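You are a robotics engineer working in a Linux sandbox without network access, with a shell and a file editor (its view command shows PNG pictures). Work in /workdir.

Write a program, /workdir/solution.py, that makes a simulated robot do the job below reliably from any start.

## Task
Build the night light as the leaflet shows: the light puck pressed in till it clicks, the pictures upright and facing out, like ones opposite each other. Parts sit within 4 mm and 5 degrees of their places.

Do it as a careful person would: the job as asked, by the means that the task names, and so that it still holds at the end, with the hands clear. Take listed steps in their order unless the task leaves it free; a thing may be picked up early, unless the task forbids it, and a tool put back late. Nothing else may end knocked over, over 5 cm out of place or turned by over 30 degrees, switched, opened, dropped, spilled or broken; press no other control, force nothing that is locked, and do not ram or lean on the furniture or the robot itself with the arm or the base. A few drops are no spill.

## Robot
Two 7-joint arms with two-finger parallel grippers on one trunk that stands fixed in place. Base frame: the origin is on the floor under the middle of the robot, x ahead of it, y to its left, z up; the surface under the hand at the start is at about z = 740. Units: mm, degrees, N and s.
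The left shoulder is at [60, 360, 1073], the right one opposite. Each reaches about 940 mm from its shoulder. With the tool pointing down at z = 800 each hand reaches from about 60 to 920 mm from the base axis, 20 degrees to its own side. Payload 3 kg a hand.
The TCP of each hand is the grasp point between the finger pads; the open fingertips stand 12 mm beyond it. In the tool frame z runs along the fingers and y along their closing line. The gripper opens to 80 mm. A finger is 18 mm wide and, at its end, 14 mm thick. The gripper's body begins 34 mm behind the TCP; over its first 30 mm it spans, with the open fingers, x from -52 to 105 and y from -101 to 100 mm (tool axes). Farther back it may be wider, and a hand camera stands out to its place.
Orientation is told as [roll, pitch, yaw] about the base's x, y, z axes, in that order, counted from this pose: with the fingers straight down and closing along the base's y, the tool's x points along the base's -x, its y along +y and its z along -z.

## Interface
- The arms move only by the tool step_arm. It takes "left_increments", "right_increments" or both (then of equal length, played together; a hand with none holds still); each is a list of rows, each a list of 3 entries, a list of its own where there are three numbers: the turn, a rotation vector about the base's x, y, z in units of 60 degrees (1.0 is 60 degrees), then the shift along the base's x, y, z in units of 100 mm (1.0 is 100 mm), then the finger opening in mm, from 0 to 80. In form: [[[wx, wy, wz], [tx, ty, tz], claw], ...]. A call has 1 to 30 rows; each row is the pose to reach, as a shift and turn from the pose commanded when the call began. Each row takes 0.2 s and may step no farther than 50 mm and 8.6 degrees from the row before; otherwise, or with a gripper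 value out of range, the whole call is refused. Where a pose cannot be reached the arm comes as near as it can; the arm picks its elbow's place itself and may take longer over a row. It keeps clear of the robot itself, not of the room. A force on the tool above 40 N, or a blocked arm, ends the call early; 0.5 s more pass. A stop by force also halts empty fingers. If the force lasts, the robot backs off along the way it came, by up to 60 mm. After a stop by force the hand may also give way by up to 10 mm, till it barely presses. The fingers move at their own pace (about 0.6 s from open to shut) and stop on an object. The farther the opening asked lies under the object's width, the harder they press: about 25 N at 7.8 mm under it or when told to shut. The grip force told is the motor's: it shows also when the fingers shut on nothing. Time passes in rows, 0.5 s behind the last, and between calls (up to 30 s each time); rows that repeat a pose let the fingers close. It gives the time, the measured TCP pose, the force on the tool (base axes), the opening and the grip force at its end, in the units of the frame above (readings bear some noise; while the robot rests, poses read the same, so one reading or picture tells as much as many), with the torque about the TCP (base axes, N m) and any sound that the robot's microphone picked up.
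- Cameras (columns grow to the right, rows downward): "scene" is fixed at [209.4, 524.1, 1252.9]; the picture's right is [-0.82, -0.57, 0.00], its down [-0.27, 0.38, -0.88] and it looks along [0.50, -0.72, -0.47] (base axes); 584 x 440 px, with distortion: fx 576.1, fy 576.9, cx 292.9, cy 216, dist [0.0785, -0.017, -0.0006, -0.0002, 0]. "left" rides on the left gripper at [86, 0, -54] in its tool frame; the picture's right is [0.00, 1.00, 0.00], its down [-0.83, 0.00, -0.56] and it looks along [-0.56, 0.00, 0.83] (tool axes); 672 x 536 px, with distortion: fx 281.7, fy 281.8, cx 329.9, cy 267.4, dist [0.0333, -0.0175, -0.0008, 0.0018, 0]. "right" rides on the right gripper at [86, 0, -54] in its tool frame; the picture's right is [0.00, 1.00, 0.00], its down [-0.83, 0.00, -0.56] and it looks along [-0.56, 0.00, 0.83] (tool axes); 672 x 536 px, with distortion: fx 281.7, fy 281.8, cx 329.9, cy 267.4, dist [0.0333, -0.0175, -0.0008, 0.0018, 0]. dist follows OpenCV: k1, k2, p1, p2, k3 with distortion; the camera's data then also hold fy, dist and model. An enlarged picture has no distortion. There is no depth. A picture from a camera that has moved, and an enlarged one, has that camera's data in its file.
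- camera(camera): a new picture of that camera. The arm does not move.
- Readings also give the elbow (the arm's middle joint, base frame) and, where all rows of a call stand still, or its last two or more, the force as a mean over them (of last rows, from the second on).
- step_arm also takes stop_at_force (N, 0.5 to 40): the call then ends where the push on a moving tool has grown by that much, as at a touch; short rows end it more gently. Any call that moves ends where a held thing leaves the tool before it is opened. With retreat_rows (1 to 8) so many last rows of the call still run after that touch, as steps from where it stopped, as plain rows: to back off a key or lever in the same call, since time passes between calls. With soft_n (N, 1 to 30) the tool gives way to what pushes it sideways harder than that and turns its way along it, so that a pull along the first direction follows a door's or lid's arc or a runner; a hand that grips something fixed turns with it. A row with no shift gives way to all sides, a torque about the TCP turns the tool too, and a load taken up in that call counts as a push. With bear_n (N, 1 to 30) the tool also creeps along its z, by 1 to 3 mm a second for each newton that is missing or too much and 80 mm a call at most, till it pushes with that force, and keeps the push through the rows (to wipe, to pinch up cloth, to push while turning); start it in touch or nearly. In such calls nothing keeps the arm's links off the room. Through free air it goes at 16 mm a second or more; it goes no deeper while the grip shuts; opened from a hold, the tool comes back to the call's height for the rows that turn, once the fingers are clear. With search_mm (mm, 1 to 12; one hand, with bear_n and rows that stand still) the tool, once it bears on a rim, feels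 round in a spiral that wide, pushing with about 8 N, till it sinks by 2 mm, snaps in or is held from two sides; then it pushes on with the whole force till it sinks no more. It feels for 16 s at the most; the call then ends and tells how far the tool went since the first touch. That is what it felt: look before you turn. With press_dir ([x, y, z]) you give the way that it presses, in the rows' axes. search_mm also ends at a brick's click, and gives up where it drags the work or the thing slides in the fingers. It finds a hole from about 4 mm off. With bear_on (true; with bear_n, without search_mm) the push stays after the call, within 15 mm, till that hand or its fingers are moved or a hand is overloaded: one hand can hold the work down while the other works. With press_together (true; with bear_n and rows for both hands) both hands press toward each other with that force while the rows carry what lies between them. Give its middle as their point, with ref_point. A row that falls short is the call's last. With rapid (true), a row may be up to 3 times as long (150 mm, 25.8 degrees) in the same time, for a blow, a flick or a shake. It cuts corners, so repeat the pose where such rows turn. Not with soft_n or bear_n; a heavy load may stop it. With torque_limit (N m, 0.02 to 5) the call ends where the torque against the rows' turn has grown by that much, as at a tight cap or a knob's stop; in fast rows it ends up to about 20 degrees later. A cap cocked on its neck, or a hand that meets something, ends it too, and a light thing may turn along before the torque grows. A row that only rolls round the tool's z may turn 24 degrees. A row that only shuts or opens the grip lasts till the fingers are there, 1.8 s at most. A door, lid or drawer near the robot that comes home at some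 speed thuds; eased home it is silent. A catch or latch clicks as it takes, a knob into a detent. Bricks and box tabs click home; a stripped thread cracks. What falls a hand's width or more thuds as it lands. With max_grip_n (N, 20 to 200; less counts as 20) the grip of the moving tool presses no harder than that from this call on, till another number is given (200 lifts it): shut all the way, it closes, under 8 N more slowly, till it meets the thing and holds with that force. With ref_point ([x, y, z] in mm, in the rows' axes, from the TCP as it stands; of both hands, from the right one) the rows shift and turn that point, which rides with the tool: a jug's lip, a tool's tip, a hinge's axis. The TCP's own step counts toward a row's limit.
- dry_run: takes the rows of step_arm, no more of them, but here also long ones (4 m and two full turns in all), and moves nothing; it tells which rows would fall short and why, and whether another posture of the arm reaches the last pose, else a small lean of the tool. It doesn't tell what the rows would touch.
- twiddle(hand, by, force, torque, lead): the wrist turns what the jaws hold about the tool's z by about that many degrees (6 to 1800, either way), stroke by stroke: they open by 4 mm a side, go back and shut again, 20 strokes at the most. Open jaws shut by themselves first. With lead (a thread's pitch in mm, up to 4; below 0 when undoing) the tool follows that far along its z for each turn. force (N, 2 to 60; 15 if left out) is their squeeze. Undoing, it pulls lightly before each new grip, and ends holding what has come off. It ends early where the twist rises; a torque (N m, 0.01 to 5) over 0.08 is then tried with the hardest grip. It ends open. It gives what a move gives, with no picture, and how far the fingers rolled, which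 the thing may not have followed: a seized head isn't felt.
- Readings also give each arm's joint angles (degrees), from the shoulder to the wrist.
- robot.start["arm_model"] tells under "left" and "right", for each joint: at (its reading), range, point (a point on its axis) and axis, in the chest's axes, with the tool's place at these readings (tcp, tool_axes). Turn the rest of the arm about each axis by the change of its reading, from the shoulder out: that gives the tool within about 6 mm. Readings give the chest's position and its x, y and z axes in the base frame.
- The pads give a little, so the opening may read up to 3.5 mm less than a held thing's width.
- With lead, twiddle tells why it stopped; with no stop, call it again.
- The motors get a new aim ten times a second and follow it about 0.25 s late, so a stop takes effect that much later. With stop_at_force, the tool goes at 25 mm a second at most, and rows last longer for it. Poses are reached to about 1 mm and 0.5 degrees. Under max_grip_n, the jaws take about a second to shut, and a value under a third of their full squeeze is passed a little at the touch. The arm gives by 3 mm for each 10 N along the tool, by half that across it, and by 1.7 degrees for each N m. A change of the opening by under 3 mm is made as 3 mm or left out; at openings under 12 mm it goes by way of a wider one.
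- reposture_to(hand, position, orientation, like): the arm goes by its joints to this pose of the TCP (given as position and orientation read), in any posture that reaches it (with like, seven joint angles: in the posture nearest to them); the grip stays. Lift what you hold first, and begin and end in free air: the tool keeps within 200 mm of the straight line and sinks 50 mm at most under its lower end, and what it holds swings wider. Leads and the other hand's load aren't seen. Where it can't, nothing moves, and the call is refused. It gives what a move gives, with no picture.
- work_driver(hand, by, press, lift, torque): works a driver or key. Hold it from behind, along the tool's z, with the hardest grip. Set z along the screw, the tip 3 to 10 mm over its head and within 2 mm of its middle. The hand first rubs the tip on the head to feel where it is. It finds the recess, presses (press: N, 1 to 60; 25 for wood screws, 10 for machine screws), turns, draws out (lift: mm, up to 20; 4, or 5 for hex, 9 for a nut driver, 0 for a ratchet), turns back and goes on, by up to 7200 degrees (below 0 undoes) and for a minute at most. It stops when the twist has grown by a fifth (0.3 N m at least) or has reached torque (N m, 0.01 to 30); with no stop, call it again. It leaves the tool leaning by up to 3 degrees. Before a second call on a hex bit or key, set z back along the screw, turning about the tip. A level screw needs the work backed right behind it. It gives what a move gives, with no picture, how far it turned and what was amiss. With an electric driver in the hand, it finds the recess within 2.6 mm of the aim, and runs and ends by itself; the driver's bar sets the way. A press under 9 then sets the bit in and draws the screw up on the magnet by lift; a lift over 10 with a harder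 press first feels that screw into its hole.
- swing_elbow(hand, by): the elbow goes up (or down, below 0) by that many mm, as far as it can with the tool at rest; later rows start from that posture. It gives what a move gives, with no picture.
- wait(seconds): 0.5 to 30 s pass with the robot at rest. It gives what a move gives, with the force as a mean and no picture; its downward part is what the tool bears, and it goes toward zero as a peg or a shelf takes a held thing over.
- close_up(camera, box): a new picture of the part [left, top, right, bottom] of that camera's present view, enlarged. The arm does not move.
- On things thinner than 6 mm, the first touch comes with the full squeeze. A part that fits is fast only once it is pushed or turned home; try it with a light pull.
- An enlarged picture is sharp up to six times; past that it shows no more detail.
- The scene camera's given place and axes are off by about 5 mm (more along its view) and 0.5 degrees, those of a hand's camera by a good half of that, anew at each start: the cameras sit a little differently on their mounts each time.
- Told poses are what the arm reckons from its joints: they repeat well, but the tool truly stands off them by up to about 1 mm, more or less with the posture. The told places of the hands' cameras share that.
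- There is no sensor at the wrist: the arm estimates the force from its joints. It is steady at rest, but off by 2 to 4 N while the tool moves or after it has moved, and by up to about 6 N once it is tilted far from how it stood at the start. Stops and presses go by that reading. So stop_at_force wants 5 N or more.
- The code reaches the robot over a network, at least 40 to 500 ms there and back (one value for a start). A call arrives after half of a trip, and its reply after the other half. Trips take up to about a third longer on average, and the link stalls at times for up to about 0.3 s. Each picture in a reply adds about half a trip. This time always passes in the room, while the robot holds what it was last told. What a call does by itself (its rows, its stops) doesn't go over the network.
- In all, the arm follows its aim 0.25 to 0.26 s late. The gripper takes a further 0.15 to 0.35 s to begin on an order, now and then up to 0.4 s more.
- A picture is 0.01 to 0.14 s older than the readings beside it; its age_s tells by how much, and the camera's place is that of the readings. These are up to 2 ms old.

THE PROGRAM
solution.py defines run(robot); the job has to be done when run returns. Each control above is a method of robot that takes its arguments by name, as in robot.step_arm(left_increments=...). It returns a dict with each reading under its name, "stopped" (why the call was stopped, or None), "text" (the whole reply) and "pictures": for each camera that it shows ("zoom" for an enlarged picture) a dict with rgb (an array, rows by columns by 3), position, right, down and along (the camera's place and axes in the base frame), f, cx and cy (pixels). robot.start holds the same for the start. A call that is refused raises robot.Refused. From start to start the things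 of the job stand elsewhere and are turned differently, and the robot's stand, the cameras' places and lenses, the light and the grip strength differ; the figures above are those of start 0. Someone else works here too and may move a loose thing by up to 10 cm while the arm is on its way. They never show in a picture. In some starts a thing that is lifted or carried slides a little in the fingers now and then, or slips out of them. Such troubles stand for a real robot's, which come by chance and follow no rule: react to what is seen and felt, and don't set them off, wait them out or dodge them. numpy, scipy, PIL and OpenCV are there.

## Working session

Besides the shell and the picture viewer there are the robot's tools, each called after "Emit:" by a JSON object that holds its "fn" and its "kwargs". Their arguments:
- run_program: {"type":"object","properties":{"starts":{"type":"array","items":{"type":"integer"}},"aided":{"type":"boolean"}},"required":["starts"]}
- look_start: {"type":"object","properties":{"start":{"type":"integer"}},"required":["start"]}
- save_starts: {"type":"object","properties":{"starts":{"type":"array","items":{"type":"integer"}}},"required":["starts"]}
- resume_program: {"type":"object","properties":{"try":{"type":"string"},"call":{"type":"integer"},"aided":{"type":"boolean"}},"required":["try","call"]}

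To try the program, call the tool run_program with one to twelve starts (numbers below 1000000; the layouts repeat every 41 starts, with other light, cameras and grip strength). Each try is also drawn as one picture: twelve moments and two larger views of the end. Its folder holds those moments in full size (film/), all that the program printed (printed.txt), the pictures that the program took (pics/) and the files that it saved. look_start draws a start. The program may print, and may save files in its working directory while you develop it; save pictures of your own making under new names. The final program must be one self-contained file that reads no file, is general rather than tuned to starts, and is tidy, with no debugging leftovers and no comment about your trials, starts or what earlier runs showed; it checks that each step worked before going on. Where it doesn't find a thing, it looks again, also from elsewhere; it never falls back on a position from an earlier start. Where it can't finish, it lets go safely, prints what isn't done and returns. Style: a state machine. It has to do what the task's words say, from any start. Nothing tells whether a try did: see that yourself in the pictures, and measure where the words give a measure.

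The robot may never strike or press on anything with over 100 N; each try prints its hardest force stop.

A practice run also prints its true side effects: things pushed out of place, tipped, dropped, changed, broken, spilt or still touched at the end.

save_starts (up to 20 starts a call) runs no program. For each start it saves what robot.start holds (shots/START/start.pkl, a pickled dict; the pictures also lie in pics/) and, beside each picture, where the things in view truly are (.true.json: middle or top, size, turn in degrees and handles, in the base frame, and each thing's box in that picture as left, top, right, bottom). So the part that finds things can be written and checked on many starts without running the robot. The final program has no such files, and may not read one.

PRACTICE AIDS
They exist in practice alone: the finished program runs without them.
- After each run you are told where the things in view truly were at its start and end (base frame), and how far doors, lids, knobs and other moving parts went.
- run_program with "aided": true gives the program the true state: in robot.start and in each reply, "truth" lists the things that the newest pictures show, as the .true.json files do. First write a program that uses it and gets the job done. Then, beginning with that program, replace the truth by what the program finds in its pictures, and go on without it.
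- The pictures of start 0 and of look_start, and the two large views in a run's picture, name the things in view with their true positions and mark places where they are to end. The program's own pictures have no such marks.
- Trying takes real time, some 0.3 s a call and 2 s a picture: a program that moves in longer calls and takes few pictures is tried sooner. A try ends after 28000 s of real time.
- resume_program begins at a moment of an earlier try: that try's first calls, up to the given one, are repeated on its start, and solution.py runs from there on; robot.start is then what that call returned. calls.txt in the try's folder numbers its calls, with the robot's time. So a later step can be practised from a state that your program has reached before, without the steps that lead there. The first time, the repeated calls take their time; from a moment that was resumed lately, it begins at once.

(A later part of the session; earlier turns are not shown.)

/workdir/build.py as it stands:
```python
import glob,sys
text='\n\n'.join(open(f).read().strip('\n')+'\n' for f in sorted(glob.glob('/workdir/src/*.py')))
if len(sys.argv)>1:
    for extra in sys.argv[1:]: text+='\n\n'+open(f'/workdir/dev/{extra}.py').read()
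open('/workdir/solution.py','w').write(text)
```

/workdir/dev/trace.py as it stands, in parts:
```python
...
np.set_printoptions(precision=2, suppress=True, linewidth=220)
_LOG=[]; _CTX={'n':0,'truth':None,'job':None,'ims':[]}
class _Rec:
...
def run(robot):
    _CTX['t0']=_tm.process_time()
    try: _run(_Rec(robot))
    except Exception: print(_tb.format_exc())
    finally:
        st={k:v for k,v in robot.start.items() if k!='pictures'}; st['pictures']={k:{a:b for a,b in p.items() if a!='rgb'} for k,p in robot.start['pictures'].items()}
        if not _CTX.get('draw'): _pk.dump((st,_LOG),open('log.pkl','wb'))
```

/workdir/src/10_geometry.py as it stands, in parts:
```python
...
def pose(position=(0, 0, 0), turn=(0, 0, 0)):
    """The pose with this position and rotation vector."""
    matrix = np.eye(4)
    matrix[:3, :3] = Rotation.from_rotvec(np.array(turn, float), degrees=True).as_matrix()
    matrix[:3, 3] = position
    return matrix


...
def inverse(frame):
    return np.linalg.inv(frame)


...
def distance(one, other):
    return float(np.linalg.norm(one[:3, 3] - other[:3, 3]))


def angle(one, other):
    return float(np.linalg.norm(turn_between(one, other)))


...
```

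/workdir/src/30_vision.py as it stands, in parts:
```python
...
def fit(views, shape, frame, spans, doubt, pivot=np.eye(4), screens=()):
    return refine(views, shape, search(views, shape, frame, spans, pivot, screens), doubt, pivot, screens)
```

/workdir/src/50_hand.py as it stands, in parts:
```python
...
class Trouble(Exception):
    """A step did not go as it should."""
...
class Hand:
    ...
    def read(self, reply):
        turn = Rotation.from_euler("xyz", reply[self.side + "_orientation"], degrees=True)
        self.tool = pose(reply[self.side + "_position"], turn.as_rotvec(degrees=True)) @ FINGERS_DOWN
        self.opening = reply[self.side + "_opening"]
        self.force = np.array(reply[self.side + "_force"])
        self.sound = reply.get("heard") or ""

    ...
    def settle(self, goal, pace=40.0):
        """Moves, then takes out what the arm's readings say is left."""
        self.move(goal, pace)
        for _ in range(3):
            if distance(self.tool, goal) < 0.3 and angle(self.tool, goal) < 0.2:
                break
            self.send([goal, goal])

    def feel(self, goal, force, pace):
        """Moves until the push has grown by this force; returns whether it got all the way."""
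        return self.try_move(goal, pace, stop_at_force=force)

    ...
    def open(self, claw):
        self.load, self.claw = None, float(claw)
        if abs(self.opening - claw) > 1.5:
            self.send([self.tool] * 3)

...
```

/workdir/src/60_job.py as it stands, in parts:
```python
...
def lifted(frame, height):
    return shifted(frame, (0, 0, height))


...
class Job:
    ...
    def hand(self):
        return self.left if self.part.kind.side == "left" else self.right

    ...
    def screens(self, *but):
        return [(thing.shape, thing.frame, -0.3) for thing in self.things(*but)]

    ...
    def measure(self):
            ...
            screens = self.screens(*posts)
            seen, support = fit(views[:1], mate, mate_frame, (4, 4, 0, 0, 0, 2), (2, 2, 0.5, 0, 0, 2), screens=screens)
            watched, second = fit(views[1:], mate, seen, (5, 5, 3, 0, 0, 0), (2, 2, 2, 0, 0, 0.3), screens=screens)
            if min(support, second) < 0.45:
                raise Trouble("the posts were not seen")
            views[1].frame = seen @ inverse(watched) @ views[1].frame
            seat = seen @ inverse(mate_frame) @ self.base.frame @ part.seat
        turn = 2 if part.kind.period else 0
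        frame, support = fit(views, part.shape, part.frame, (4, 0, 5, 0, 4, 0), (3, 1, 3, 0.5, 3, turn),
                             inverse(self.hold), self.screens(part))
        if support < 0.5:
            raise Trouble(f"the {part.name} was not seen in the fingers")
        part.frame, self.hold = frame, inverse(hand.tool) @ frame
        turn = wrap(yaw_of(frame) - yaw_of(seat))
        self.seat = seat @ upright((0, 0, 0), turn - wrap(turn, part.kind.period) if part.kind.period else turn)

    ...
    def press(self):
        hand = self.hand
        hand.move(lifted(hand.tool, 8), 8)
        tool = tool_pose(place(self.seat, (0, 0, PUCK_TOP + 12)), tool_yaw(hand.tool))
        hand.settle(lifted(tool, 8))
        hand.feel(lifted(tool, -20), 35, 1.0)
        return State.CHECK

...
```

View /workdir/pics/m.png

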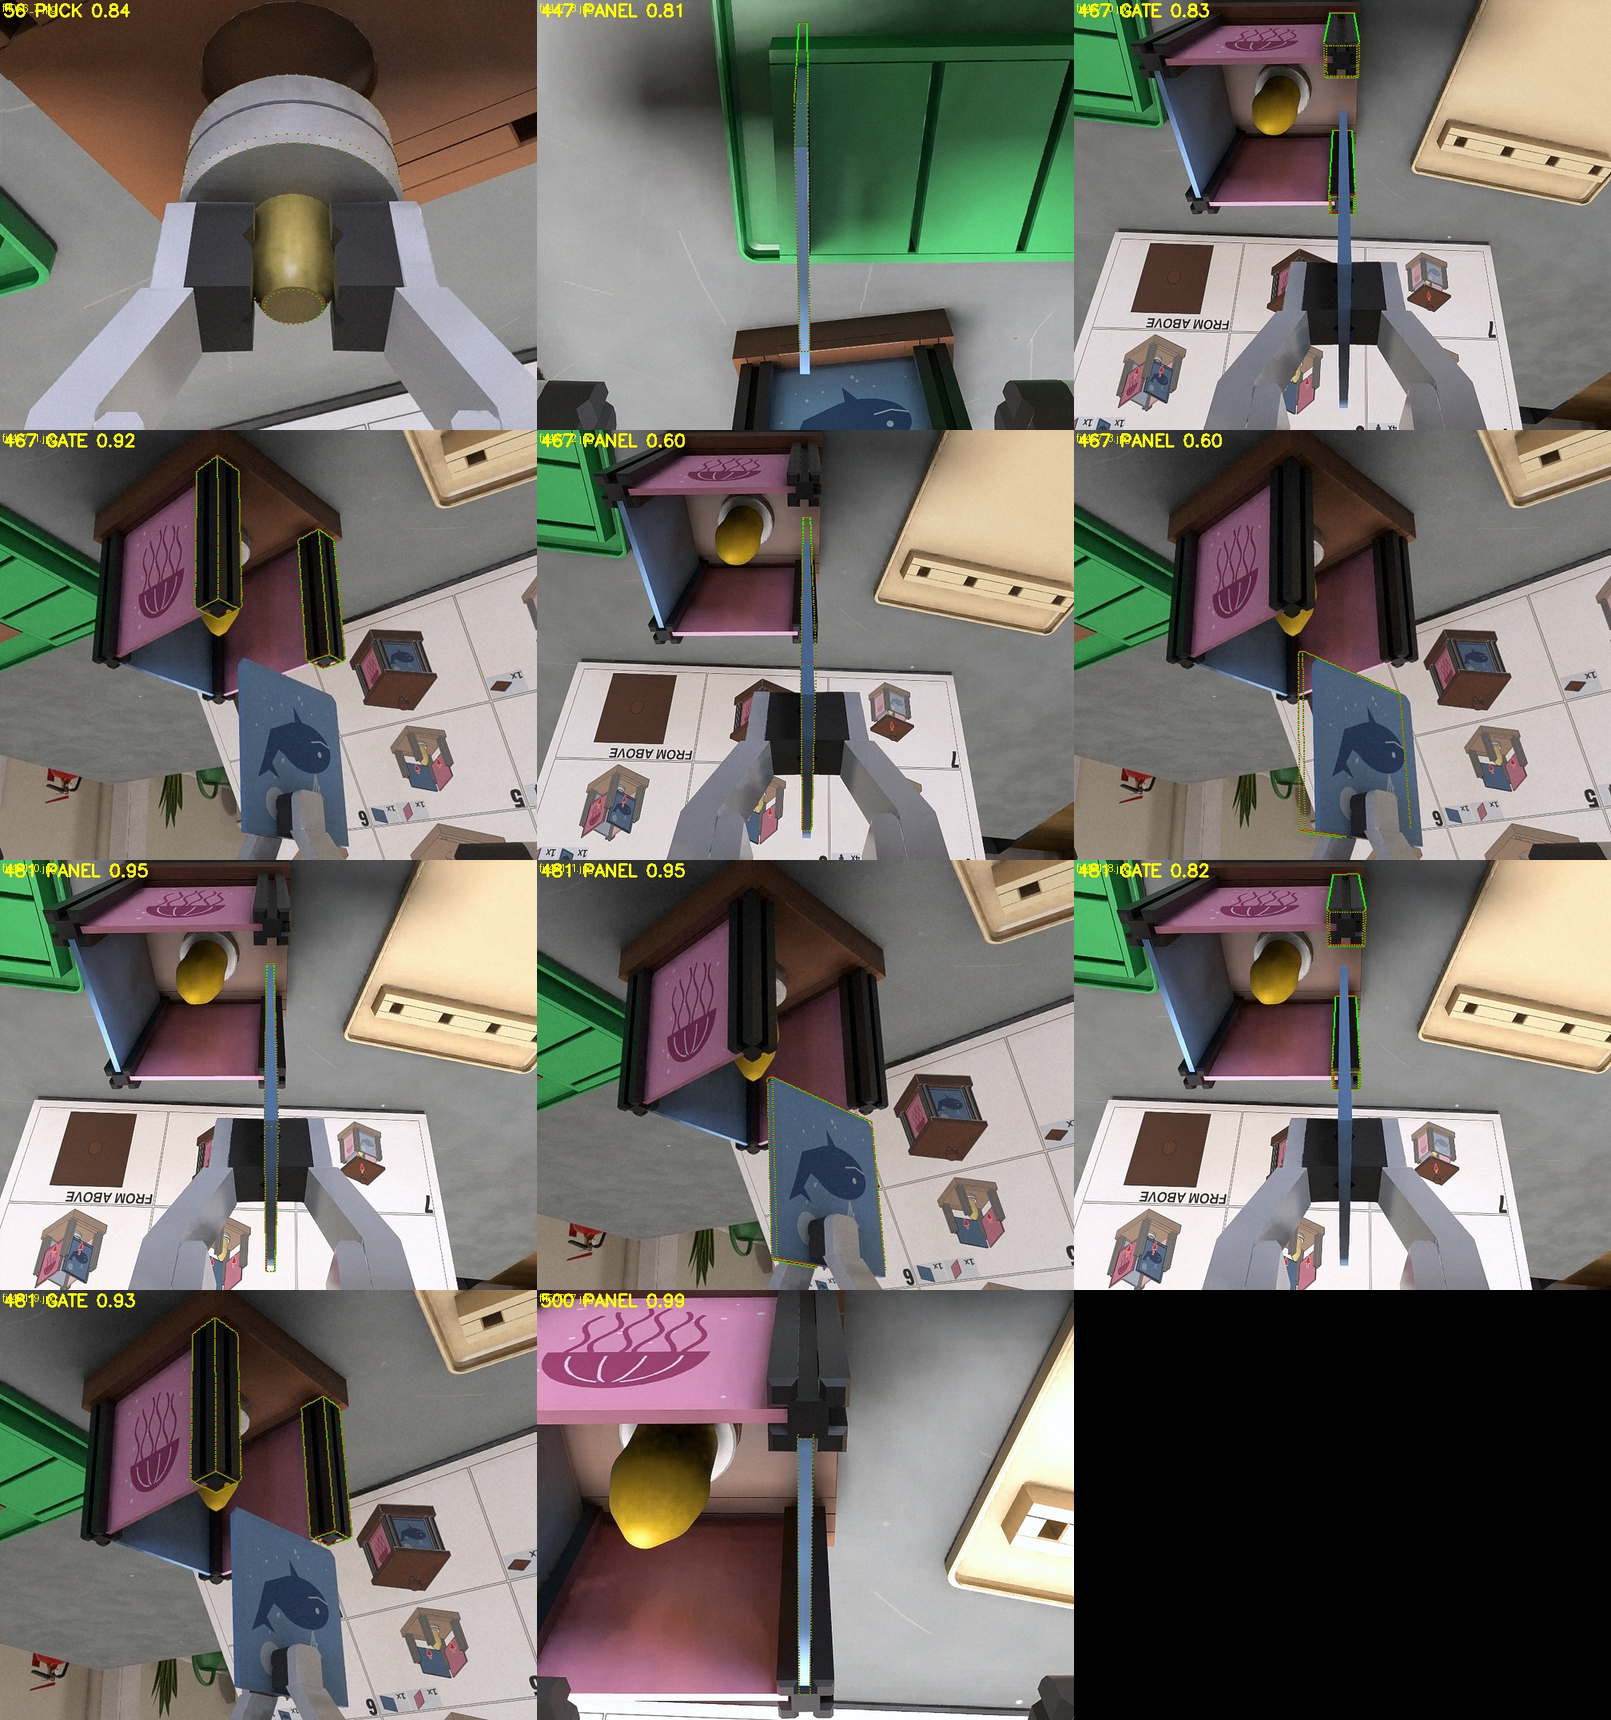

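```bash
cd /workdir; python3 - <<'E'
s=open('src/60_job.py').read()
old=s[s.index("        frame, support = fit(views, part.shape, part.frame, (4, 0, 5, 0, 4, 0)"):s.index("        if support < 0.5:\n            raise Trouble(f\"the {part.name} was not seen in the fingers")]
new='''        frame, support = part.frame, 0.0
        for tilt, span in ((0, 4), (0, 12), (7, 12), (-7, 12), (14, 12), (-14, 12)):
            if support < 0.8:
                guess = hand.tool @ pose(turn=(0, tilt, 0)) @ self.hold
                found = fit(views, part.shape, guess, (span, 0, span, 0, 4, 0), (3, 1, 3, 0.5, 3, turn),
                            inverse(self.hold), self.screens(part))
                frame, support = max((frame, support), found, key=lambda each: each[1])
'''
s=s.replace(old,new)
s=s.replace("hand.feel(lifted(tool, -20), 35, 1.0)","hand.feel(lifted(tool, -9), 30, 1.0)")
open('src/60_job.py','w').write(s)
s=open('src/50_hand.py').read()
s=s.replace('''        for _ in range(3):
            if distance(self.tool, goal) < 0.3 and angle(self.tool, goal) < 0.2:''','''        for _ in range(3):
            if distance(self.tool, goal) < 0.8 and angle(self.tool, goal) < 0.5:''')
open('src/50_hand.py','w').write(s)
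s=open('dev/trace.py').read()
s=s.replace("_LOG=[];","""import builtins as _bi
_OUT=[];_SUM=[]
def print(*a):
    line=' '.join(str(x) for x in a); _OUT.append(line)
    if _CTX.get('draw'): _bi.print(line)
    elif not line.startswith((' ','==')) or ('!!' in line and 'snap' not in line): _bi.print(line[:330] if 'Traceback' not in line else line[-600:])
_LOG=[];""")
s=s.replace("if not _CTX.get('draw'): _pk.dump((st,_LOG),open('log.pkl','wb'))","""if not _CTX.get('draw'):
            _pk.dump((st,_LOG),open('log.pkl','wb')); open('trace.txt','w').write('\\n'.join(_OUT)+'\\n')""")
s=s.replace("[:110]","[:150]")
open('dev/trace.py','w').write(s)
E
python3 build.py trace
```

```text
(no output)
```

Emit:
{"fn": "run_program", "kwargs": {"starts": [0,1,2,3,4,5,7,8], "aided": true}}

```text
start 0: the program ran to its end; ended at 549 s after 407 calls; force stops 0; side effects: none; picture: runs/011_start0/film.png
truly, at the start (base frame, mm): lamp base middle [661.0, -70.0, 750.0], turned -162.0 degrees; yellow diffuser middle [629.0, 130.0, 772.0], turned -28.0 degrees; lamp post middle [695.0, 247.0, 794.0], turned -99.0 degrees; lamp post middle [688.0, 204.0, 794.0], turned -99.0 degrees; lamp post middle [681.0, 160.0, 794.0], turned -99.0 degrees; lamp post middle [674.0, 117.0, 794.0], turned -99.0 degrees; whale panel middle [725.0, -257.0, 785.0], turned -106.0 degrees; jellyfish panel middle [680.0, -244.0, 785.0], turned -106.0 degrees; jellyfish panel middle [592.0, -219.0, 785.0], turned -106.0 degrees; whale panel middle [636.0, -232.0, 785.0], turned -106.0 degrees; lamp roof middle [626.0, -351.0, 768.0], turned -106.0 degrees; light puck middle [644.0, 202.0, 761.0], turned -10.0 degrees; beige lamp tray middle [630.0, 190.0, 749.0], turned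 -99.0 degrees; green lamp tray middle [640.0, -301.0, 751.0], turned -106.0 degrees
truly, at the end (base frame, mm): lamp base middle [642.0, -73.0, 750.0], turned -160.0 degrees; yellow diffuser middle [642.0, -72.0, 801.0], turned -38.0 degrees; lamp post middle [586.0, -47.0, 796.0], turned -71.0 degrees; lamp post middle [616.0, -129.0, 796.0], turned 21.0 degrees; lamp post middle [669.0, -17.0, 796.0], turned 21.0 degrees; lamp post middle [698.0, -99.0, 796.0], turned 20.0 degrees; whale panel middle [627.0, -32.0, 801.0], turned -161.0 degrees; jellyfish panel middle [601.0, -88.0, 801.0], turned -70.0 degrees; jellyfish panel middle [684.0, -57.0, 801.0], turned 110.0 degrees; whale panel middle [658.0, -114.0, 801.0], turned 21.0 degrees; lamp roof middle [642.0, -72.0, 863.0], turned -160.0 degrees; light puck middle [642.0, -73.0, 772.0], turned -19.0 degrees; green lamp tray middle [640.0, -301.0, 751.0], turned -106.0 degrees; beige lamp tray middle [630.0, 190.0, 749.0], turned -99.0 degrees
The night light is built.

start 1: the program ran to its end; ended at 552 s after 371 calls; force stops 0; side effects: none; picture: runs/011_start1/film.png
truly, at the start (base frame, mm): lamp base middle [741.0, -25.0, 750.0], turned -140.0 degrees; yellow diffuser middle [678.0, 180.0, 772.0], turned 11.0 degrees; lamp post middle [780.0, 293.0, 794.0], turned -93.0 degrees; lamp post middle [778.0, 249.0, 794.0], turned -93.0 degrees; lamp post middle [776.0, 206.0, 794.0], turned -93.0 degrees; lamp post middle [774.0, 162.0, 794.0], turned -93.0 degrees; whale panel middle [826.0, -207.0, 785.0], turned -97.0 degrees; jellyfish panel middle [780.0, -201.0, 785.0], turned -97.0 degrees; jellyfish panel middle [689.0, -190.0, 785.0], turned -97.0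 degrees; whale panel middle [735.0, -196.0, 785.0], turned -97.0 degrees; lamp roof middle [743.0, -316.0, 768.0], turned -97.0 degrees; light puck middle [684.0, 272.0, 761.0], turned -93.0 degrees; beige lamp tray middle [722.0, 230.0, 749.0], turned -93.0 degrees; green lamp tray middle [749.0, -264.0, 751.0], turned -97.0 degrees
truly, at the end (base frame, mm): lamp base middle [692.0, 1.0, 750.0], turned -139.0 degrees; yellow diffuser middle [693.0, 1.0, 801.0], turned 7.0 degrees; lamp post middle [630.0, 5.0, 796.0], turned -139.0 degrees; lamp post middle [688.0, -61.0, 796.0], turned -49.0 degrees; lamp post middle [696.0, 63.0, 796.0], turned -48.0 degrees; lamp post middle [754.0, -3.0, 796.0], turned -49.0 degrees; whale panel middle [664.0, 34.0, 801.0], turned -138.0 degrees; jellyfish panel middle [659.0, -28.0, 801.0], turned -48.0 degrees; jellyfish panel middle [726.0, 30.0, 801.0], turned 132.0 degrees; whale panel middle [721.0, -31.0, 801.0], turned 41.0 degrees; lamp roof middle [693.0, 1.0, 862.0], turned -138.0 degrees; light puck middle [692.0, 1.0, 772.0], turned -97.0 degrees
The night light is built.

start 2: the program ran to its end; ended at 445 s after 370 calls; force stops 0; side effects: none; picture: runs/011_start2/film.png
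truly, at the start (base frame, mm): lamp base middle [621.0, 22.0, 750.0], turned 173.0 degrees; yellow diffuser middle [616.0, 178.0, 772.0], turned -148.0 degrees; lamp post middle [689.0, 298.0, 794.0], turned -86.0 degrees; lamp post middle [692.0, 254.0, 794.0], turned -86.0 degrees; lamp post middle [695.0, 210.0, 794.0], turned -86.0 degrees; lamp post middle [699.0, 166.0, 794.0], turned -86.0 degrees; whale panel middle [700.0, -149.0, 785.0], turned -90.0 degrees; jellyfish panel middle [654.0, -149.0, 785.0], turned -90.0 degrees; jellyfish panel middle [562.0, -149.0, 785.0], turned -90.0 degrees; whale panel middle [608.0, -149.0, 785.0], turned -90.0 degrees; lamp roof middle [631.0, -267.0, 768.0], turned -90.0 degrees; light puck middle [596.0, 265.0, 761.0], turned -86.0 degrees; beige lamp tray middle [639.0, 228.0, 749.0], turned -86.0 degrees; green lamp tray middle [631.0, -215.0, 751.0], turned -90.0 degrees
truly, at the end (base frame, mm): lamp base middle [619.0, 21.0, 750.0], turned -163.0 degrees; yellow diffuser middle [619.0, 21.0, 800.0], turned -146.0 degrees; lamp post middle [565.0, 50.0, 796.0], turned -73.0 degrees; lamp post middle [590.0, -34.0, 796.0], turned 17.0 degrees; lamp post middle [649.0, 76.0, 796.0], turned 17.0 degrees; lamp post middle [674.0, -8.0, 796.0], turned 17.0 degrees; whale panel middle [608.0, 63.0, 801.0], turned -163.0 degrees; jellyfish panel middle [578.0, 7.0, 801.0], turned -73.0 degrees; jellyfish panel middle [662.0, 34.0, 801.0], turned 107.0 degrees; whale panel middle [632.0, -22.0, 801.0], turned 17.0 degrees; lamp roof middle [620.0, 21.0, 863.0], turned -163.0 degrees; light puck middle [619.0, 21.0, 771.0], turned -84.0 degrees; beige lamp tray middle [639.0, 228.0, 749.0], turned -86.0 degrees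; green lamp tray middle [631.0, -215.0, 751.0], turned -90.0 degrees
The night light is built.

start 3: the program ran to its end; ended at 493 s after 388 calls; force stops 0; side effects: none; picture: runs/011_start3/film.png
truly, at the start (base frame, mm): lamp base middle [683.0, 28.0, 750.0], turned -102.0 degrees; yellow diffuser middle [649.0, 223.0, 772.0], turned -161.0 degrees; lamp post middle [684.0, 346.0, 794.0], turned -87.0 degrees; lamp post middle [686.0, 302.0, 794.0], turned -87.0 degrees; lamp post middle [689.0, 258.0, 794.0], turned -87.0 degrees; lamp post middle [691.0, 214.0, 794.0], turned -87.0 degrees; whale panel middle [721.0, -114.0, 785.0], turned -91.0 degrees; jellyfish panel middle [675.0, -113.0, 785.0], turned -91.0 degrees; jellyfish panel middle [583.0, -112.0, 785.0], turned -91.0 degrees; whale panel middle [629.0, -113.0, 785.0], turned -91.0 degrees; lamp roof middle [651.0, -231.0, 768.0], turned -91.0 degrees; light puck middle [588.0, 303.0, 761.0], turned -155.0 degrees; beige lamp tray middle [633.0, 277.0, 749.0], turned -87.0 degrees; green lamp tray middle [651.0, -179.0, 751.0], turned -91.0 degrees
truly, at the end (base frame, mm): lamp base middle [683.0, 25.0, 750.0], turned -77.0 degrees; yellow diffuser middle [683.0, 25.0, 800.0], turned 1.0 degrees; lamp post middle [630.0, 59.0, 796.0], turned -77.0 degrees; lamp post middle [650.0, -27.0, 796.0], turned 12.0 degrees; lamp post middle [716.0, 78.0, 796.0], turned 13.0 degrees; lamp post middle [736.0, -8.0, 796.0], turned 13.0 degrees; whale panel middle [674.0, 68.0, 801.0], turned -167.0 degrees; jellyfish panel middle [640.0, 16.0, 801.0], turned -77.0 degrees; jellyfish panel middle [726.0, 34.0, 801.0], turned 103.0 degrees; whale panel middle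 [692.0, -17.0, 801.0], turned 13.0 degrees; lamp roof middle [683.0, 26.0, 862.0], turned -78.0 degrees; light puck middle [683.0, 25.0, 771.0], turned -176.0 degrees; beige lamp tray middle [632.0, 277.0, 749.0], turned -87.0 degrees
The night light is built.

start 4: the program ran to its end; ended at 535 s after 389 calls; force stops 0; side effects: none; picture: runs/011_start4/film.png
truly, at the start (base frame, mm): lamp base middle [755.0, -13.0, 750.0], turned -25.0 degrees; yellow diffuser middle [669.0, 172.0, 772.0], turned -6.0 degrees; lamp post middle [787.0, 298.0, 794.0], turned -93.0 degrees; lamp post middle [785.0, 254.0, 794.0], turned -93.0 degrees; lamp post middle [783.0, 210.0, 794.0], turned -93.0 degrees; lamp post middle [781.0, 166.0, 794.0], turned -93.0 degrees; whale panel middle [804.0, -207.0, 785.0], turned -108.0 degrees; jellyfish panel middle [760.0, -193.0, 785.0], turned -108.0 degrees; jellyfish panel middle [673.0, -164.0, 785.0], turned -108.0 degrees; whale panel middle [716.0, -178.0, 785.0], turned -108.0 degrees; lamp roof middle [701.0, -298.0, 768.0], turned -108.0 degrees; light puck middle [691.0, 276.0, 761.0], turned -93.0 degrees; green lamp tray middle [718.0, -248.0, 751.0], turned -108.0 degrees; beige lamp tray middle [729.0, 235.0, 749.0], turned -93.0 degrees
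truly, at the end (base frame, mm): lamp base middle [697.0, -6.0, 750.0], turned -44.0 degrees; yellow diffuser middle [698.0, -6.0, 801.0], turned -5.0 degrees; lamp post middle [696.0, 57.0, 796.0], turned -133.0 degrees; lamp post middle [635.0, -7.0, 796.0], turned -43.0 degrees; lamp post middle [760.0, -4.0, 796.0], turned -44.0 degrees; lamp post middle [699.0, -68.0, 796.0], turned -44.0 degrees; whale panel middle [729.0, 26.0, 801.0], turned 136.0 degrees; jellyfish panel middle [666.0, 25.0, 801.0], turned -133.0 degrees; jellyfish panel middle [730.0, -36.0, 801.0], turned 47.0 degrees; whale panel middle [668.0, -37.0, 801.0], turned -44.0 degrees; lamp roof middle [698.0, -5.0, 862.0], turned -133.0 degrees; light puck middle [697.0, -6.0, 772.0], turned -91.0 degrees
The night light is built.

start 5: the program ran to its end; ended at 437 s after 376 calls; force stops 0; side effects: none; picture: runs/011_start5/film.png
truly, at the start (base frame, mm): lamp base middle [687.0, 0.0, 750.0], turned -95.0 degrees; yellow diffuser middle [640.0, 191.0, 772.0], turned 95.0 degrees; lamp post middle [727.0, 290.0, 794.0], turned -99.0 degrees; lamp post middle [720.0, 247.0, 794.0], turned -99.0 degrees; lamp post middle [713.0, 203.0, 794.0], turned -99.0 degrees; lamp post middle [707.0, 160.0, 794.0], turned -99.0 degrees; whale panel middle [770.0, -187.0, 785.0], turned -93.0 degrees; jellyfish panel middle [724.0, -184.0, 785.0], turned -93.0 degrees; jellyfish panel middle [632.0, -179.0, 785.0], turned -93.0 degrees; whale panel middle [678.0, -182.0, 785.0], turned -93.0 degrees; lamp roof middle [695.0, -301.0, 768.0], turned -93.0 degrees; light puck middle [629.0, 279.0, 761.0], turned -99.0 degrees; green lamp tray middle [697.0, -249.0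, 751.0], turned -93.0 degrees; beige lamp tray middle [662.0, 233.0, 749.0], turned -99.0 degrees
truly, at the end (base frame, mm): lamp base middle [688.0, -1.0, 750.0], turned -95.0 degrees; yellow diffuser middle [688.0, -2.0, 801.0], turned 90.0 degrees; lamp post middle [649.0, 47.0, 796.0], turned -96.0 degrees; lamp post middle [641.0, -41.0, 796.0], turned -5.0 degrees; lamp post middle [736.0, 39.0, 796.0], turned -5.0 degrees; lamp post middle [728.0, -49.0, 796.0], turned -5.0 degrees; whale panel middle [693.0, 43.0, 801.0], turned 174.0 degrees; jellyfish panel middle [645.0, 3.0, 801.0], turned -95.0 degrees; jellyfish panel middle [732.0, -5.0, 801.0], turned 85.0 degrees; whale panel middle [685.0, -45.0, 801.0], turned -6.0 degrees; lamp roof middle [689.0, -1.0, 862.0], turned -95.0 degrees; light puck middle [688.0, -1.0, 772.0], turned -101.0 degrees; beige lamp tray middle [662.0, 234.0, 749.0], turned -98.0 degrees
The night light is built.

start 7: the program ran to its end; ended at 467 s after 375 calls; force stops 0; side effects: none; picture: runs/011_start7/film.png
truly, at the start (base frame, mm): lamp base middle [736.0, -30.0, 750.0], turned 47.0 degrees; yellow diffuser middle [698.0, 208.0, 772.0], turned 92.0 degrees; lamp post middle [736.0, 246.0, 794.0], turned -90.0 degrees; lamp post middle [736.0, 202.0, 794.0], turned -90.0 degrees; lamp post middle [736.0, 158.0, 794.0], turned -90.0 degrees; lamp post middle [736.0, 114.0, 794.0], turned -90.0 degrees; whale panel middle [771.0, -260.0, 785.0], turned -114.0 degrees; jellyfish panel middle [729.0, -241.0, 785.0], turned -114.0 degrees; jellyfish panel middle [645.0, -204.0, 785.0], turned -114.0 degrees; whale panel middle [687.0, -223.0, 785.0], turned -114.0 degrees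; lamp roof middle [661.0, -340.0, 768.0], turned -114.0 degrees; light puck middle [621.0, 237.0, 761.0], turned 69.0 degrees; beige lamp tray middle [681.0, 180.0, 749.0], turned -90.0 degrees; green lamp tray middle [682.0, -292.0, 751.0], turned -114.0 degrees
truly, at the end (base frame, mm): lamp base middle [683.0, -20.0, 750.0], turned 40.0 degrees; yellow diffuser middle [684.0, -20.0, 800.0], turned -107.0 degrees; lamp post middle [688.0, 42.0, 796.0], turned -139.0 degrees; lamp post middle [621.0, -15.0, 796.0], turned -50.0 degrees; lamp post middle [745.0, -25.0, 796.0], turned -50.0 degrees; lamp post middle [678.0, -82.0, 796.0], turned -50.0 degrees; whale panel middle [717.0, 8.0, 801.0], turned 130.0 degrees; jellyfish panel middle [655.0, 13.0, 801.0], turned -140.0 degrees; jellyfish panel middle [712.0, -53.0, 801.0], turned 40.0 degrees; whale panel middle [651.0, -49.0, 801.0], turned -50.0 degrees; lamp roof middle [684.0, -20.0, 862.0], turned -140.0 degrees; light puck middle [683.0, -20.0, 771.0], turned 63.0 degrees; green lamp tray middle [681.0, -293.0, 751.0], turned -113.0 degrees
The night light is built.

start 8: the program ran to its end; ended at 496 s after 381 calls; force stops 0; side effects: none; picture: runs/011_start8/film.png
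truly, at the start (base frame, mm): lamp base middle [758.0, -59.0, 750.0], turned -15.0 degrees; yellow diffuser middle [734.0, 136.0, 772.0], turned -103.0 degrees; lamp post middle [794.0, 248.0, 794.0], turned -89.0 degrees; lamp post middle [795.0, 204.0, 794.0], turned -89.0 degrees; lamp post middle [796.0, 160.0, 794.0], turned -89.0 degrees; lamp post middle [797.0, 116.0, 794.0], turned -89.0 degrees; whale panel middle [807.0, -213.0, 785.0], turned -88.0 degrees; jellyfish panel middle [761.0, -215.0, 785.0], turned -88.0 degrees; jellyfish panel middle [669.0, -219.0, 785.0], turned -88.0 degrees; whale panel middle [715.0, -217.0, 785.0], turned -88.0 degrees; lamp roof middle [743.0, -334.0, 768.0], turned -88.0 degrees; light puck middle [673.0, 200.0, 761.0], turned 84.0 degrees; beige lamp tray middle [740.0, 181.0, 749.0], turned -89.0 degrees; green lamp tray middle [741.0, -282.0, 751.0], turned -88.0 degrees
truly, at the end (base frame, mm): lamp base middle [679.0, -34.0, 750.0], turned -17.0 degrees; yellow diffuser middle [679.0, -34.0, 801.0], turned -105.0 degrees; lamp post middle [650.0, 21.0, 796.0], turned -105.0 degrees; lamp post middle [625.0, -63.0, 796.0], turned -17.0 degrees; lamp post middle [734.0, -4.0, 796.0], turned -16.0 degrees; lamp post middle [709.0, -88.0, 796.0], turned -17.0 degrees; whale panel middle [693.0, 9.0, 801.0], turned 163.0 degrees; jellyfish panel middle [637.0, -21.0, 801.0], turned -106.0 degrees; jellyfish panel middle [722.0, -46.0, 801.0], turned 74.0 degrees; whale panel middle [667.0, -76.0, 801.0], turned -16.0 degrees; lamp roof middle [679.0, -34.0, 862.0], turned -106.0 degrees; light puck middle [679.0, -34.0, 772.0], turned 82.0 degrees
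The night light is built.
```

```bash
cd /workdir && ls && ls runs | tail -30 && wc -l src/*.py dev/*.py && cat src/10_geometry.py src/20_shapes.py
```

```text
build.py
dev
mont.py
pics
runs
shots
solution.py
src
start0
truth.txt
004_start6
005_start6
006_start1
007_start0
007_start1
007_start2
007_start3
007_start4
007_start5
007_start6
007_start7
007_start8
007_start9
008_start10
008_start12
008_start13
008_start15
008_start17
008_start18
008_start19
009_start1
010_start6
011_start0
011_start1
011_start2
011_start3
011_start4
011_start5
011_start7
011_start8
   93 src/10_geometry.py
  132 src/20_shapes.py
  181 src/30_vision.py
   54 src/40_finding.py
  144 src/50_hand.py
  472 src/60_job.py
   34 dev/c1.py
   32 dev/c2.py
   17 dev/c3.py
   11 dev/data.py
   34 dev/e1.py
   29 dev/e2.py
   76 dev/e3.py
   37 dev/e4.py
   54 dev/e5.py
   41 dev/explib.py
   20 dev/f1.py
   17 dev/f2.py
   28 dev/lib.py
   31 dev/m1.py
   13 dev/m2.py
   19 dev/m3.py
   18 dev/m4.py
   36 dev/m5.py
   12 dev/m6.py
   30 dev/m7.py
   24 dev/replay.py
    3 dev/show.py
   63 dev/trace.py
 1755 total
import dataclasses
import enum
import functools
import itertools
import math

import cv2
import numpy as np
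from scipy import ndimage
from scipy.spatial import ConvexHull
from scipy.spatial.transform import Rotation

# ---------------------------------------------------------------------------
# Poses (4 x 4 matrices; millimetres and degrees)
# ---------------------------------------------------------------------------

UP = np.array([0.0, 0.0, 1.0])


def pose(position=(0, 0, 0), turn=(0, 0, 0)):
    """The pose with this position and rotation vector."""
    matrix = np.eye(4)
    matrix[:3, :3] = Rotation.from_rotvec(np.array(turn, float), degrees=True).as_matrix()
    matrix[:3, 3] = position
    return matrix


def upright(position, yaw=0.0):
    return pose(position, (0, 0, yaw))


def inverse(frame):
    return np.linalg.inv(frame)


def place(frame, points):
    return np.asarray(points, float) @ frame[:3, :3].T + frame[:3, 3]


def shifted(frame, shift):
    """The frame moved along the robot's axes."""
    return pose(shift) @ frame


def turn_between(start, end):
    return Rotation.from_matrix(end[:3, :3] @ start[:3, :3].T).as_rotvec(degrees=True)


def distance(one, other):
    return float(np.linalg.norm(one[:3, 3] - other[:3, 3]))


def angle(one, other):
    return float(np.linalg.norm(turn_between(one, other)))


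def between(start, end, share):
    frame = pose(turn=share * turn_between(start, end)) @ start
    frame[:3, 3] = start[:3, 3] + share * (end[:3, 3] - start[:3, 3])
    return frame


def bearing(vector):
    return math.degrees(math.atan2(vector[1], vector[0]))


def yaw_of(frame):
    return bearing(frame[:3, 0])


def lean_of(frame):
    return math.degrees(math.acos(np.clip(frame[2, 2], -1, 1)))


def wrap(degrees, period=360.0):
    return (degrees + period / 2) % period - period / 2


def unit(vectors):
    return vectors / np.maximum(np.linalg.norm(vectors, axis=-1, keepdims=True), 1e-9)


FINGERS_DOWN = pose(turn=(0, 180, 0))


def tool_pose(position, yaw=0.0, pitch=0.0):
    """Fingers down. At yaw 0 the camera is on the robot's side; pitch above 0 raises it."""
    return upright(position, yaw) @ pose(turn=(0, pitch, 0)) @ FINGERS_DOWN


def tool_yaw(tool):
    return wrap(bearing(tool[:3, 1]) - 90)


# ---------------------------------------------------------------------------
# Shapes: unions of convex solids, for fitting to pictures and for clearance
# ---------------------------------------------------------------------------

def box(x, y, z):
    """Corners of a box; each argument is a range, or a half width about zero."""
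    spans = [span if np.ndim(span) else (-span, span) for span in (x, y, z)]
    return np.array(list(itertools.product(*spans)), float)


def ring(radius, z, count=36):
    turns = np.arange(count) * 2 * np.pi / count
    return np.column_stack([radius * np.cos(turns), radius * np.sin(turns), np.full(count, z)])


def lathe(*profile):
    return np.vstack([ring(radius, z) for radius, z in profile])


def square(x, y, half, z):
    return np.array([(x + i * half, y + j * half, z) for i, j in ((1, 1), (-1, 1), (-1, -1), (1, -1))])


class Shape:
    """Convex solids given by their corners, and closed rims drawn on their top."""

    def __init__(self, *solids, rims=(), colour=None, pitch=1.5):
        self.colour = colour
        self.solids = solids
        self.corners = np.vstack(solids)
        self.planes = []
        lines = []
        for corners in solids:
            hull = ConvexHull(corners)
            self.planes.append(np.unique(hull.equations.round(5), axis=0))
            normals = hull.equations[:, :3]
            for face, k in itertools.product(range(len(normals)), range(3)):
                other = hull.neighbors[face, k]
                if face < other and normals[face] @ normals[other] < 0.99999:
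                    ends = corners[np.delete(hull.simplices[face], k)]
                    lines.append((*ends, normals[face], normals[other], normals[face] @ normals[other] < 0.8))
        for rim in rims:
            lines += [(a, b, UP, UP, True) for a, b in zip(rim, np.roll(rim, 1, axis=0))]
        samples = []
        for a, b, first, second, sharp in lines:
            count = max(1, int(np.linalg.norm(b - a) / pitch))
            samples += [(a + (b - a) * (k + 0.5) / count, unit(b - a), first, second, sharp) for k in range(count)]
        self.points, self.along, self.first, self.second, self.sharp = map(np.array, zip(*samples))
        self.skin = self.points[np.unique((self.points / 5).round(), axis=0, return_index=True)[1]]

    def hides(self, eye, points, margin):
        """Which points the shape, grown by the margin, hides from the eye (all in its own frame)."""
        hidden = np.zeros(len(points), bool)
        for planes in self.planes:
            outside = planes[:, :3] @ eye + planes[:, 3] - margin
            rate = (points - eye) @ planes[:, :3].T
            rate[np.abs(rate) < 1e-9] = 1e-9
            crossing = -outside / rate
            enter = np.where(rate < 0, crossing, 0).max(axis=1)
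            leave = np.where(rate > 0, crossing, 1).min(axis=1)
            hidden |= np.maximum(enter, 0) < np.minimum(leave, 1)
        return hidden

    def gap(self, points):
        """How far the points (in its own frame) stay outside the shape, at the least."""
        return min((points @ planes[:, :3].T + planes[:, 3]).max(axis=1).min() for planes in self.planes)


def tray(half_x, half_y, rack):
    walls = [box(side * np.array([half_x - 5, half_x]), half_y, (0, TRAY_RIM)) for side in (1, -1)]
    walls += [box(half_x, side * np.array([half_y - 5, half_y]), (0, TRAY_RIM)) for side in (1, -1)]
    return Shape(rack, *walls, pitch=5.0)


QUARTERS = ((1, 1), (1, -1), (-1, 1), (-1, -1))

TABLE_Z = 740.0
TRAY_FLOOR, TRAY_RIM, POST_RACK_TOP = 4.0, 12.0, 18.0
BASE_TOP, RECESS_DEPTH, HOLE_OFFSET = 20.0, 6.0, 44.0
POST_LENGTH, TENON_LENGTH = 85.0, 13.0
PANEL_HEIGHT = 83.0
PUCK_TOP = 18.0

# A part's frame is at the middle of its foot, z up; a post's foot is its shoulder.
# A panel's picture looks along its -x. A tray's x points away from the robot.
BASE = Shape(box(56, 56, (0, BASE_TOP)), colour="brown", pitch=1.2,
             rims=[ring(20.6, BASE_TOP, 72)] + [square(i * HOLE_OFFSET, j * HOLE_OFFSET, 4.6, BASE_TOP) for i, j in QUARTERS])
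PUCK = Shape(lathe((19, 0), (20, 1), (20, 17), (19, PUCK_TOP)), lathe((6.5, 10), (6.5, 31), (4.5, 34)), colour="white")
DIFFUSER = Shape(lathe((14, 0), (14, 28)), lathe((13.5, 14), (15, 28), (12, 40), (5, 52), (0.3, 56)), colour="yellow")
POST = Shape(np.vstack([box(8, 8, (0, POST_LENGTH - 1.5)), square(0, 0, 7, POST_LENGTH)]),
             np.vstack([box(4, 4, (1.5 - TENON_LENGTH, 5)), square(0, 0, 3, -TENON_LENGTH)]), colour="black", pitch=1.0)
PANEL = Shape(box(1.5, 39, (0, PANEL_HEIGHT)), colour="pastel", pitch=1.0)
ROOF = Shape(np.vstack([box(56.5, 56.5, (0, 10)), square(0, 0, 12, 27)]),
             lathe((7, 32), (10.5, 35), (10.5, 47.5), (8, 49)), colour="brown")
BEIGE_TRAY = tray(100, 95, box((43, 67), 81, (0, POST_RACK_TOP)))
GREEN_TRAY = tray(100, 120, box(80, (19, 113), (0, 22)))
LEAFLET = Shape(np.vstack([box((0, 200), 215, (0, 1)), box((115, 125), 215, (238, 240))]), pitch=10.0)


def posts_at(*spots):
    return Shape(*[POST.solids[0] + (x, y, 0) for x, y in spots], colour="black", pitch=1.0)


GATE = posts_at((0, HOLE_OFFSET), (0, -HOLE_OFFSET))
CORNER_POSTS = posts_at(*(HOLE_OFFSET * np.array(QUARTERS)))

POST_SLOTS = [upright((55, y, POST_RACK_TOP)) for y in (-66, -22, 22, 66)]
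PANEL_SLOTS = [upright((x, 66, TRAY_FLOOR)) for x in (-69, -23, 23, 69)]


@functools.lru_cache(maxsize=None)
def gripper_shape(opening):
    """The gripper's body and fingers, in the tool frame."""
    solids = [box(21, 101, (-105, -34))]
    for side in (1, -1):
        inner = opening / 2
        solids.append(box(9, side * (inner + np.array([0, 14.3])), (-5.5, 12)))
        solids.append(np.vstack([box(9, side * (inner + np.array([8, 15.5])), (-6, -5.5)),
                                 box(11, side * (inner + np.array([10.5, 27])), (-34, -22))]))
    return Shape(*solids, pitch=6.0)


def finger_pads(opening):
    pads = [np.vstack([box(half, side * (opening / 2 + np.array([0, 9.5])), (-5.2, tip))
                       for half, tip in ((8.7, 9), (7.7, 11), (5.7, 12))]) for side in (1, -1)]
    return Shape(*pads, colour="black", pitch=0.7)


CAMERA_AND_WRIST = Shape(box((68, 105), 14, (-72, -35)), box((-55, -20), 26, (-95, -50)), box(46, 46, (-220, -105)),
                         np.vstack([box((70, 75), 7, (-68, -56)), box((20, 25), 7, (-100, -84))]), pitch=6.0)
```

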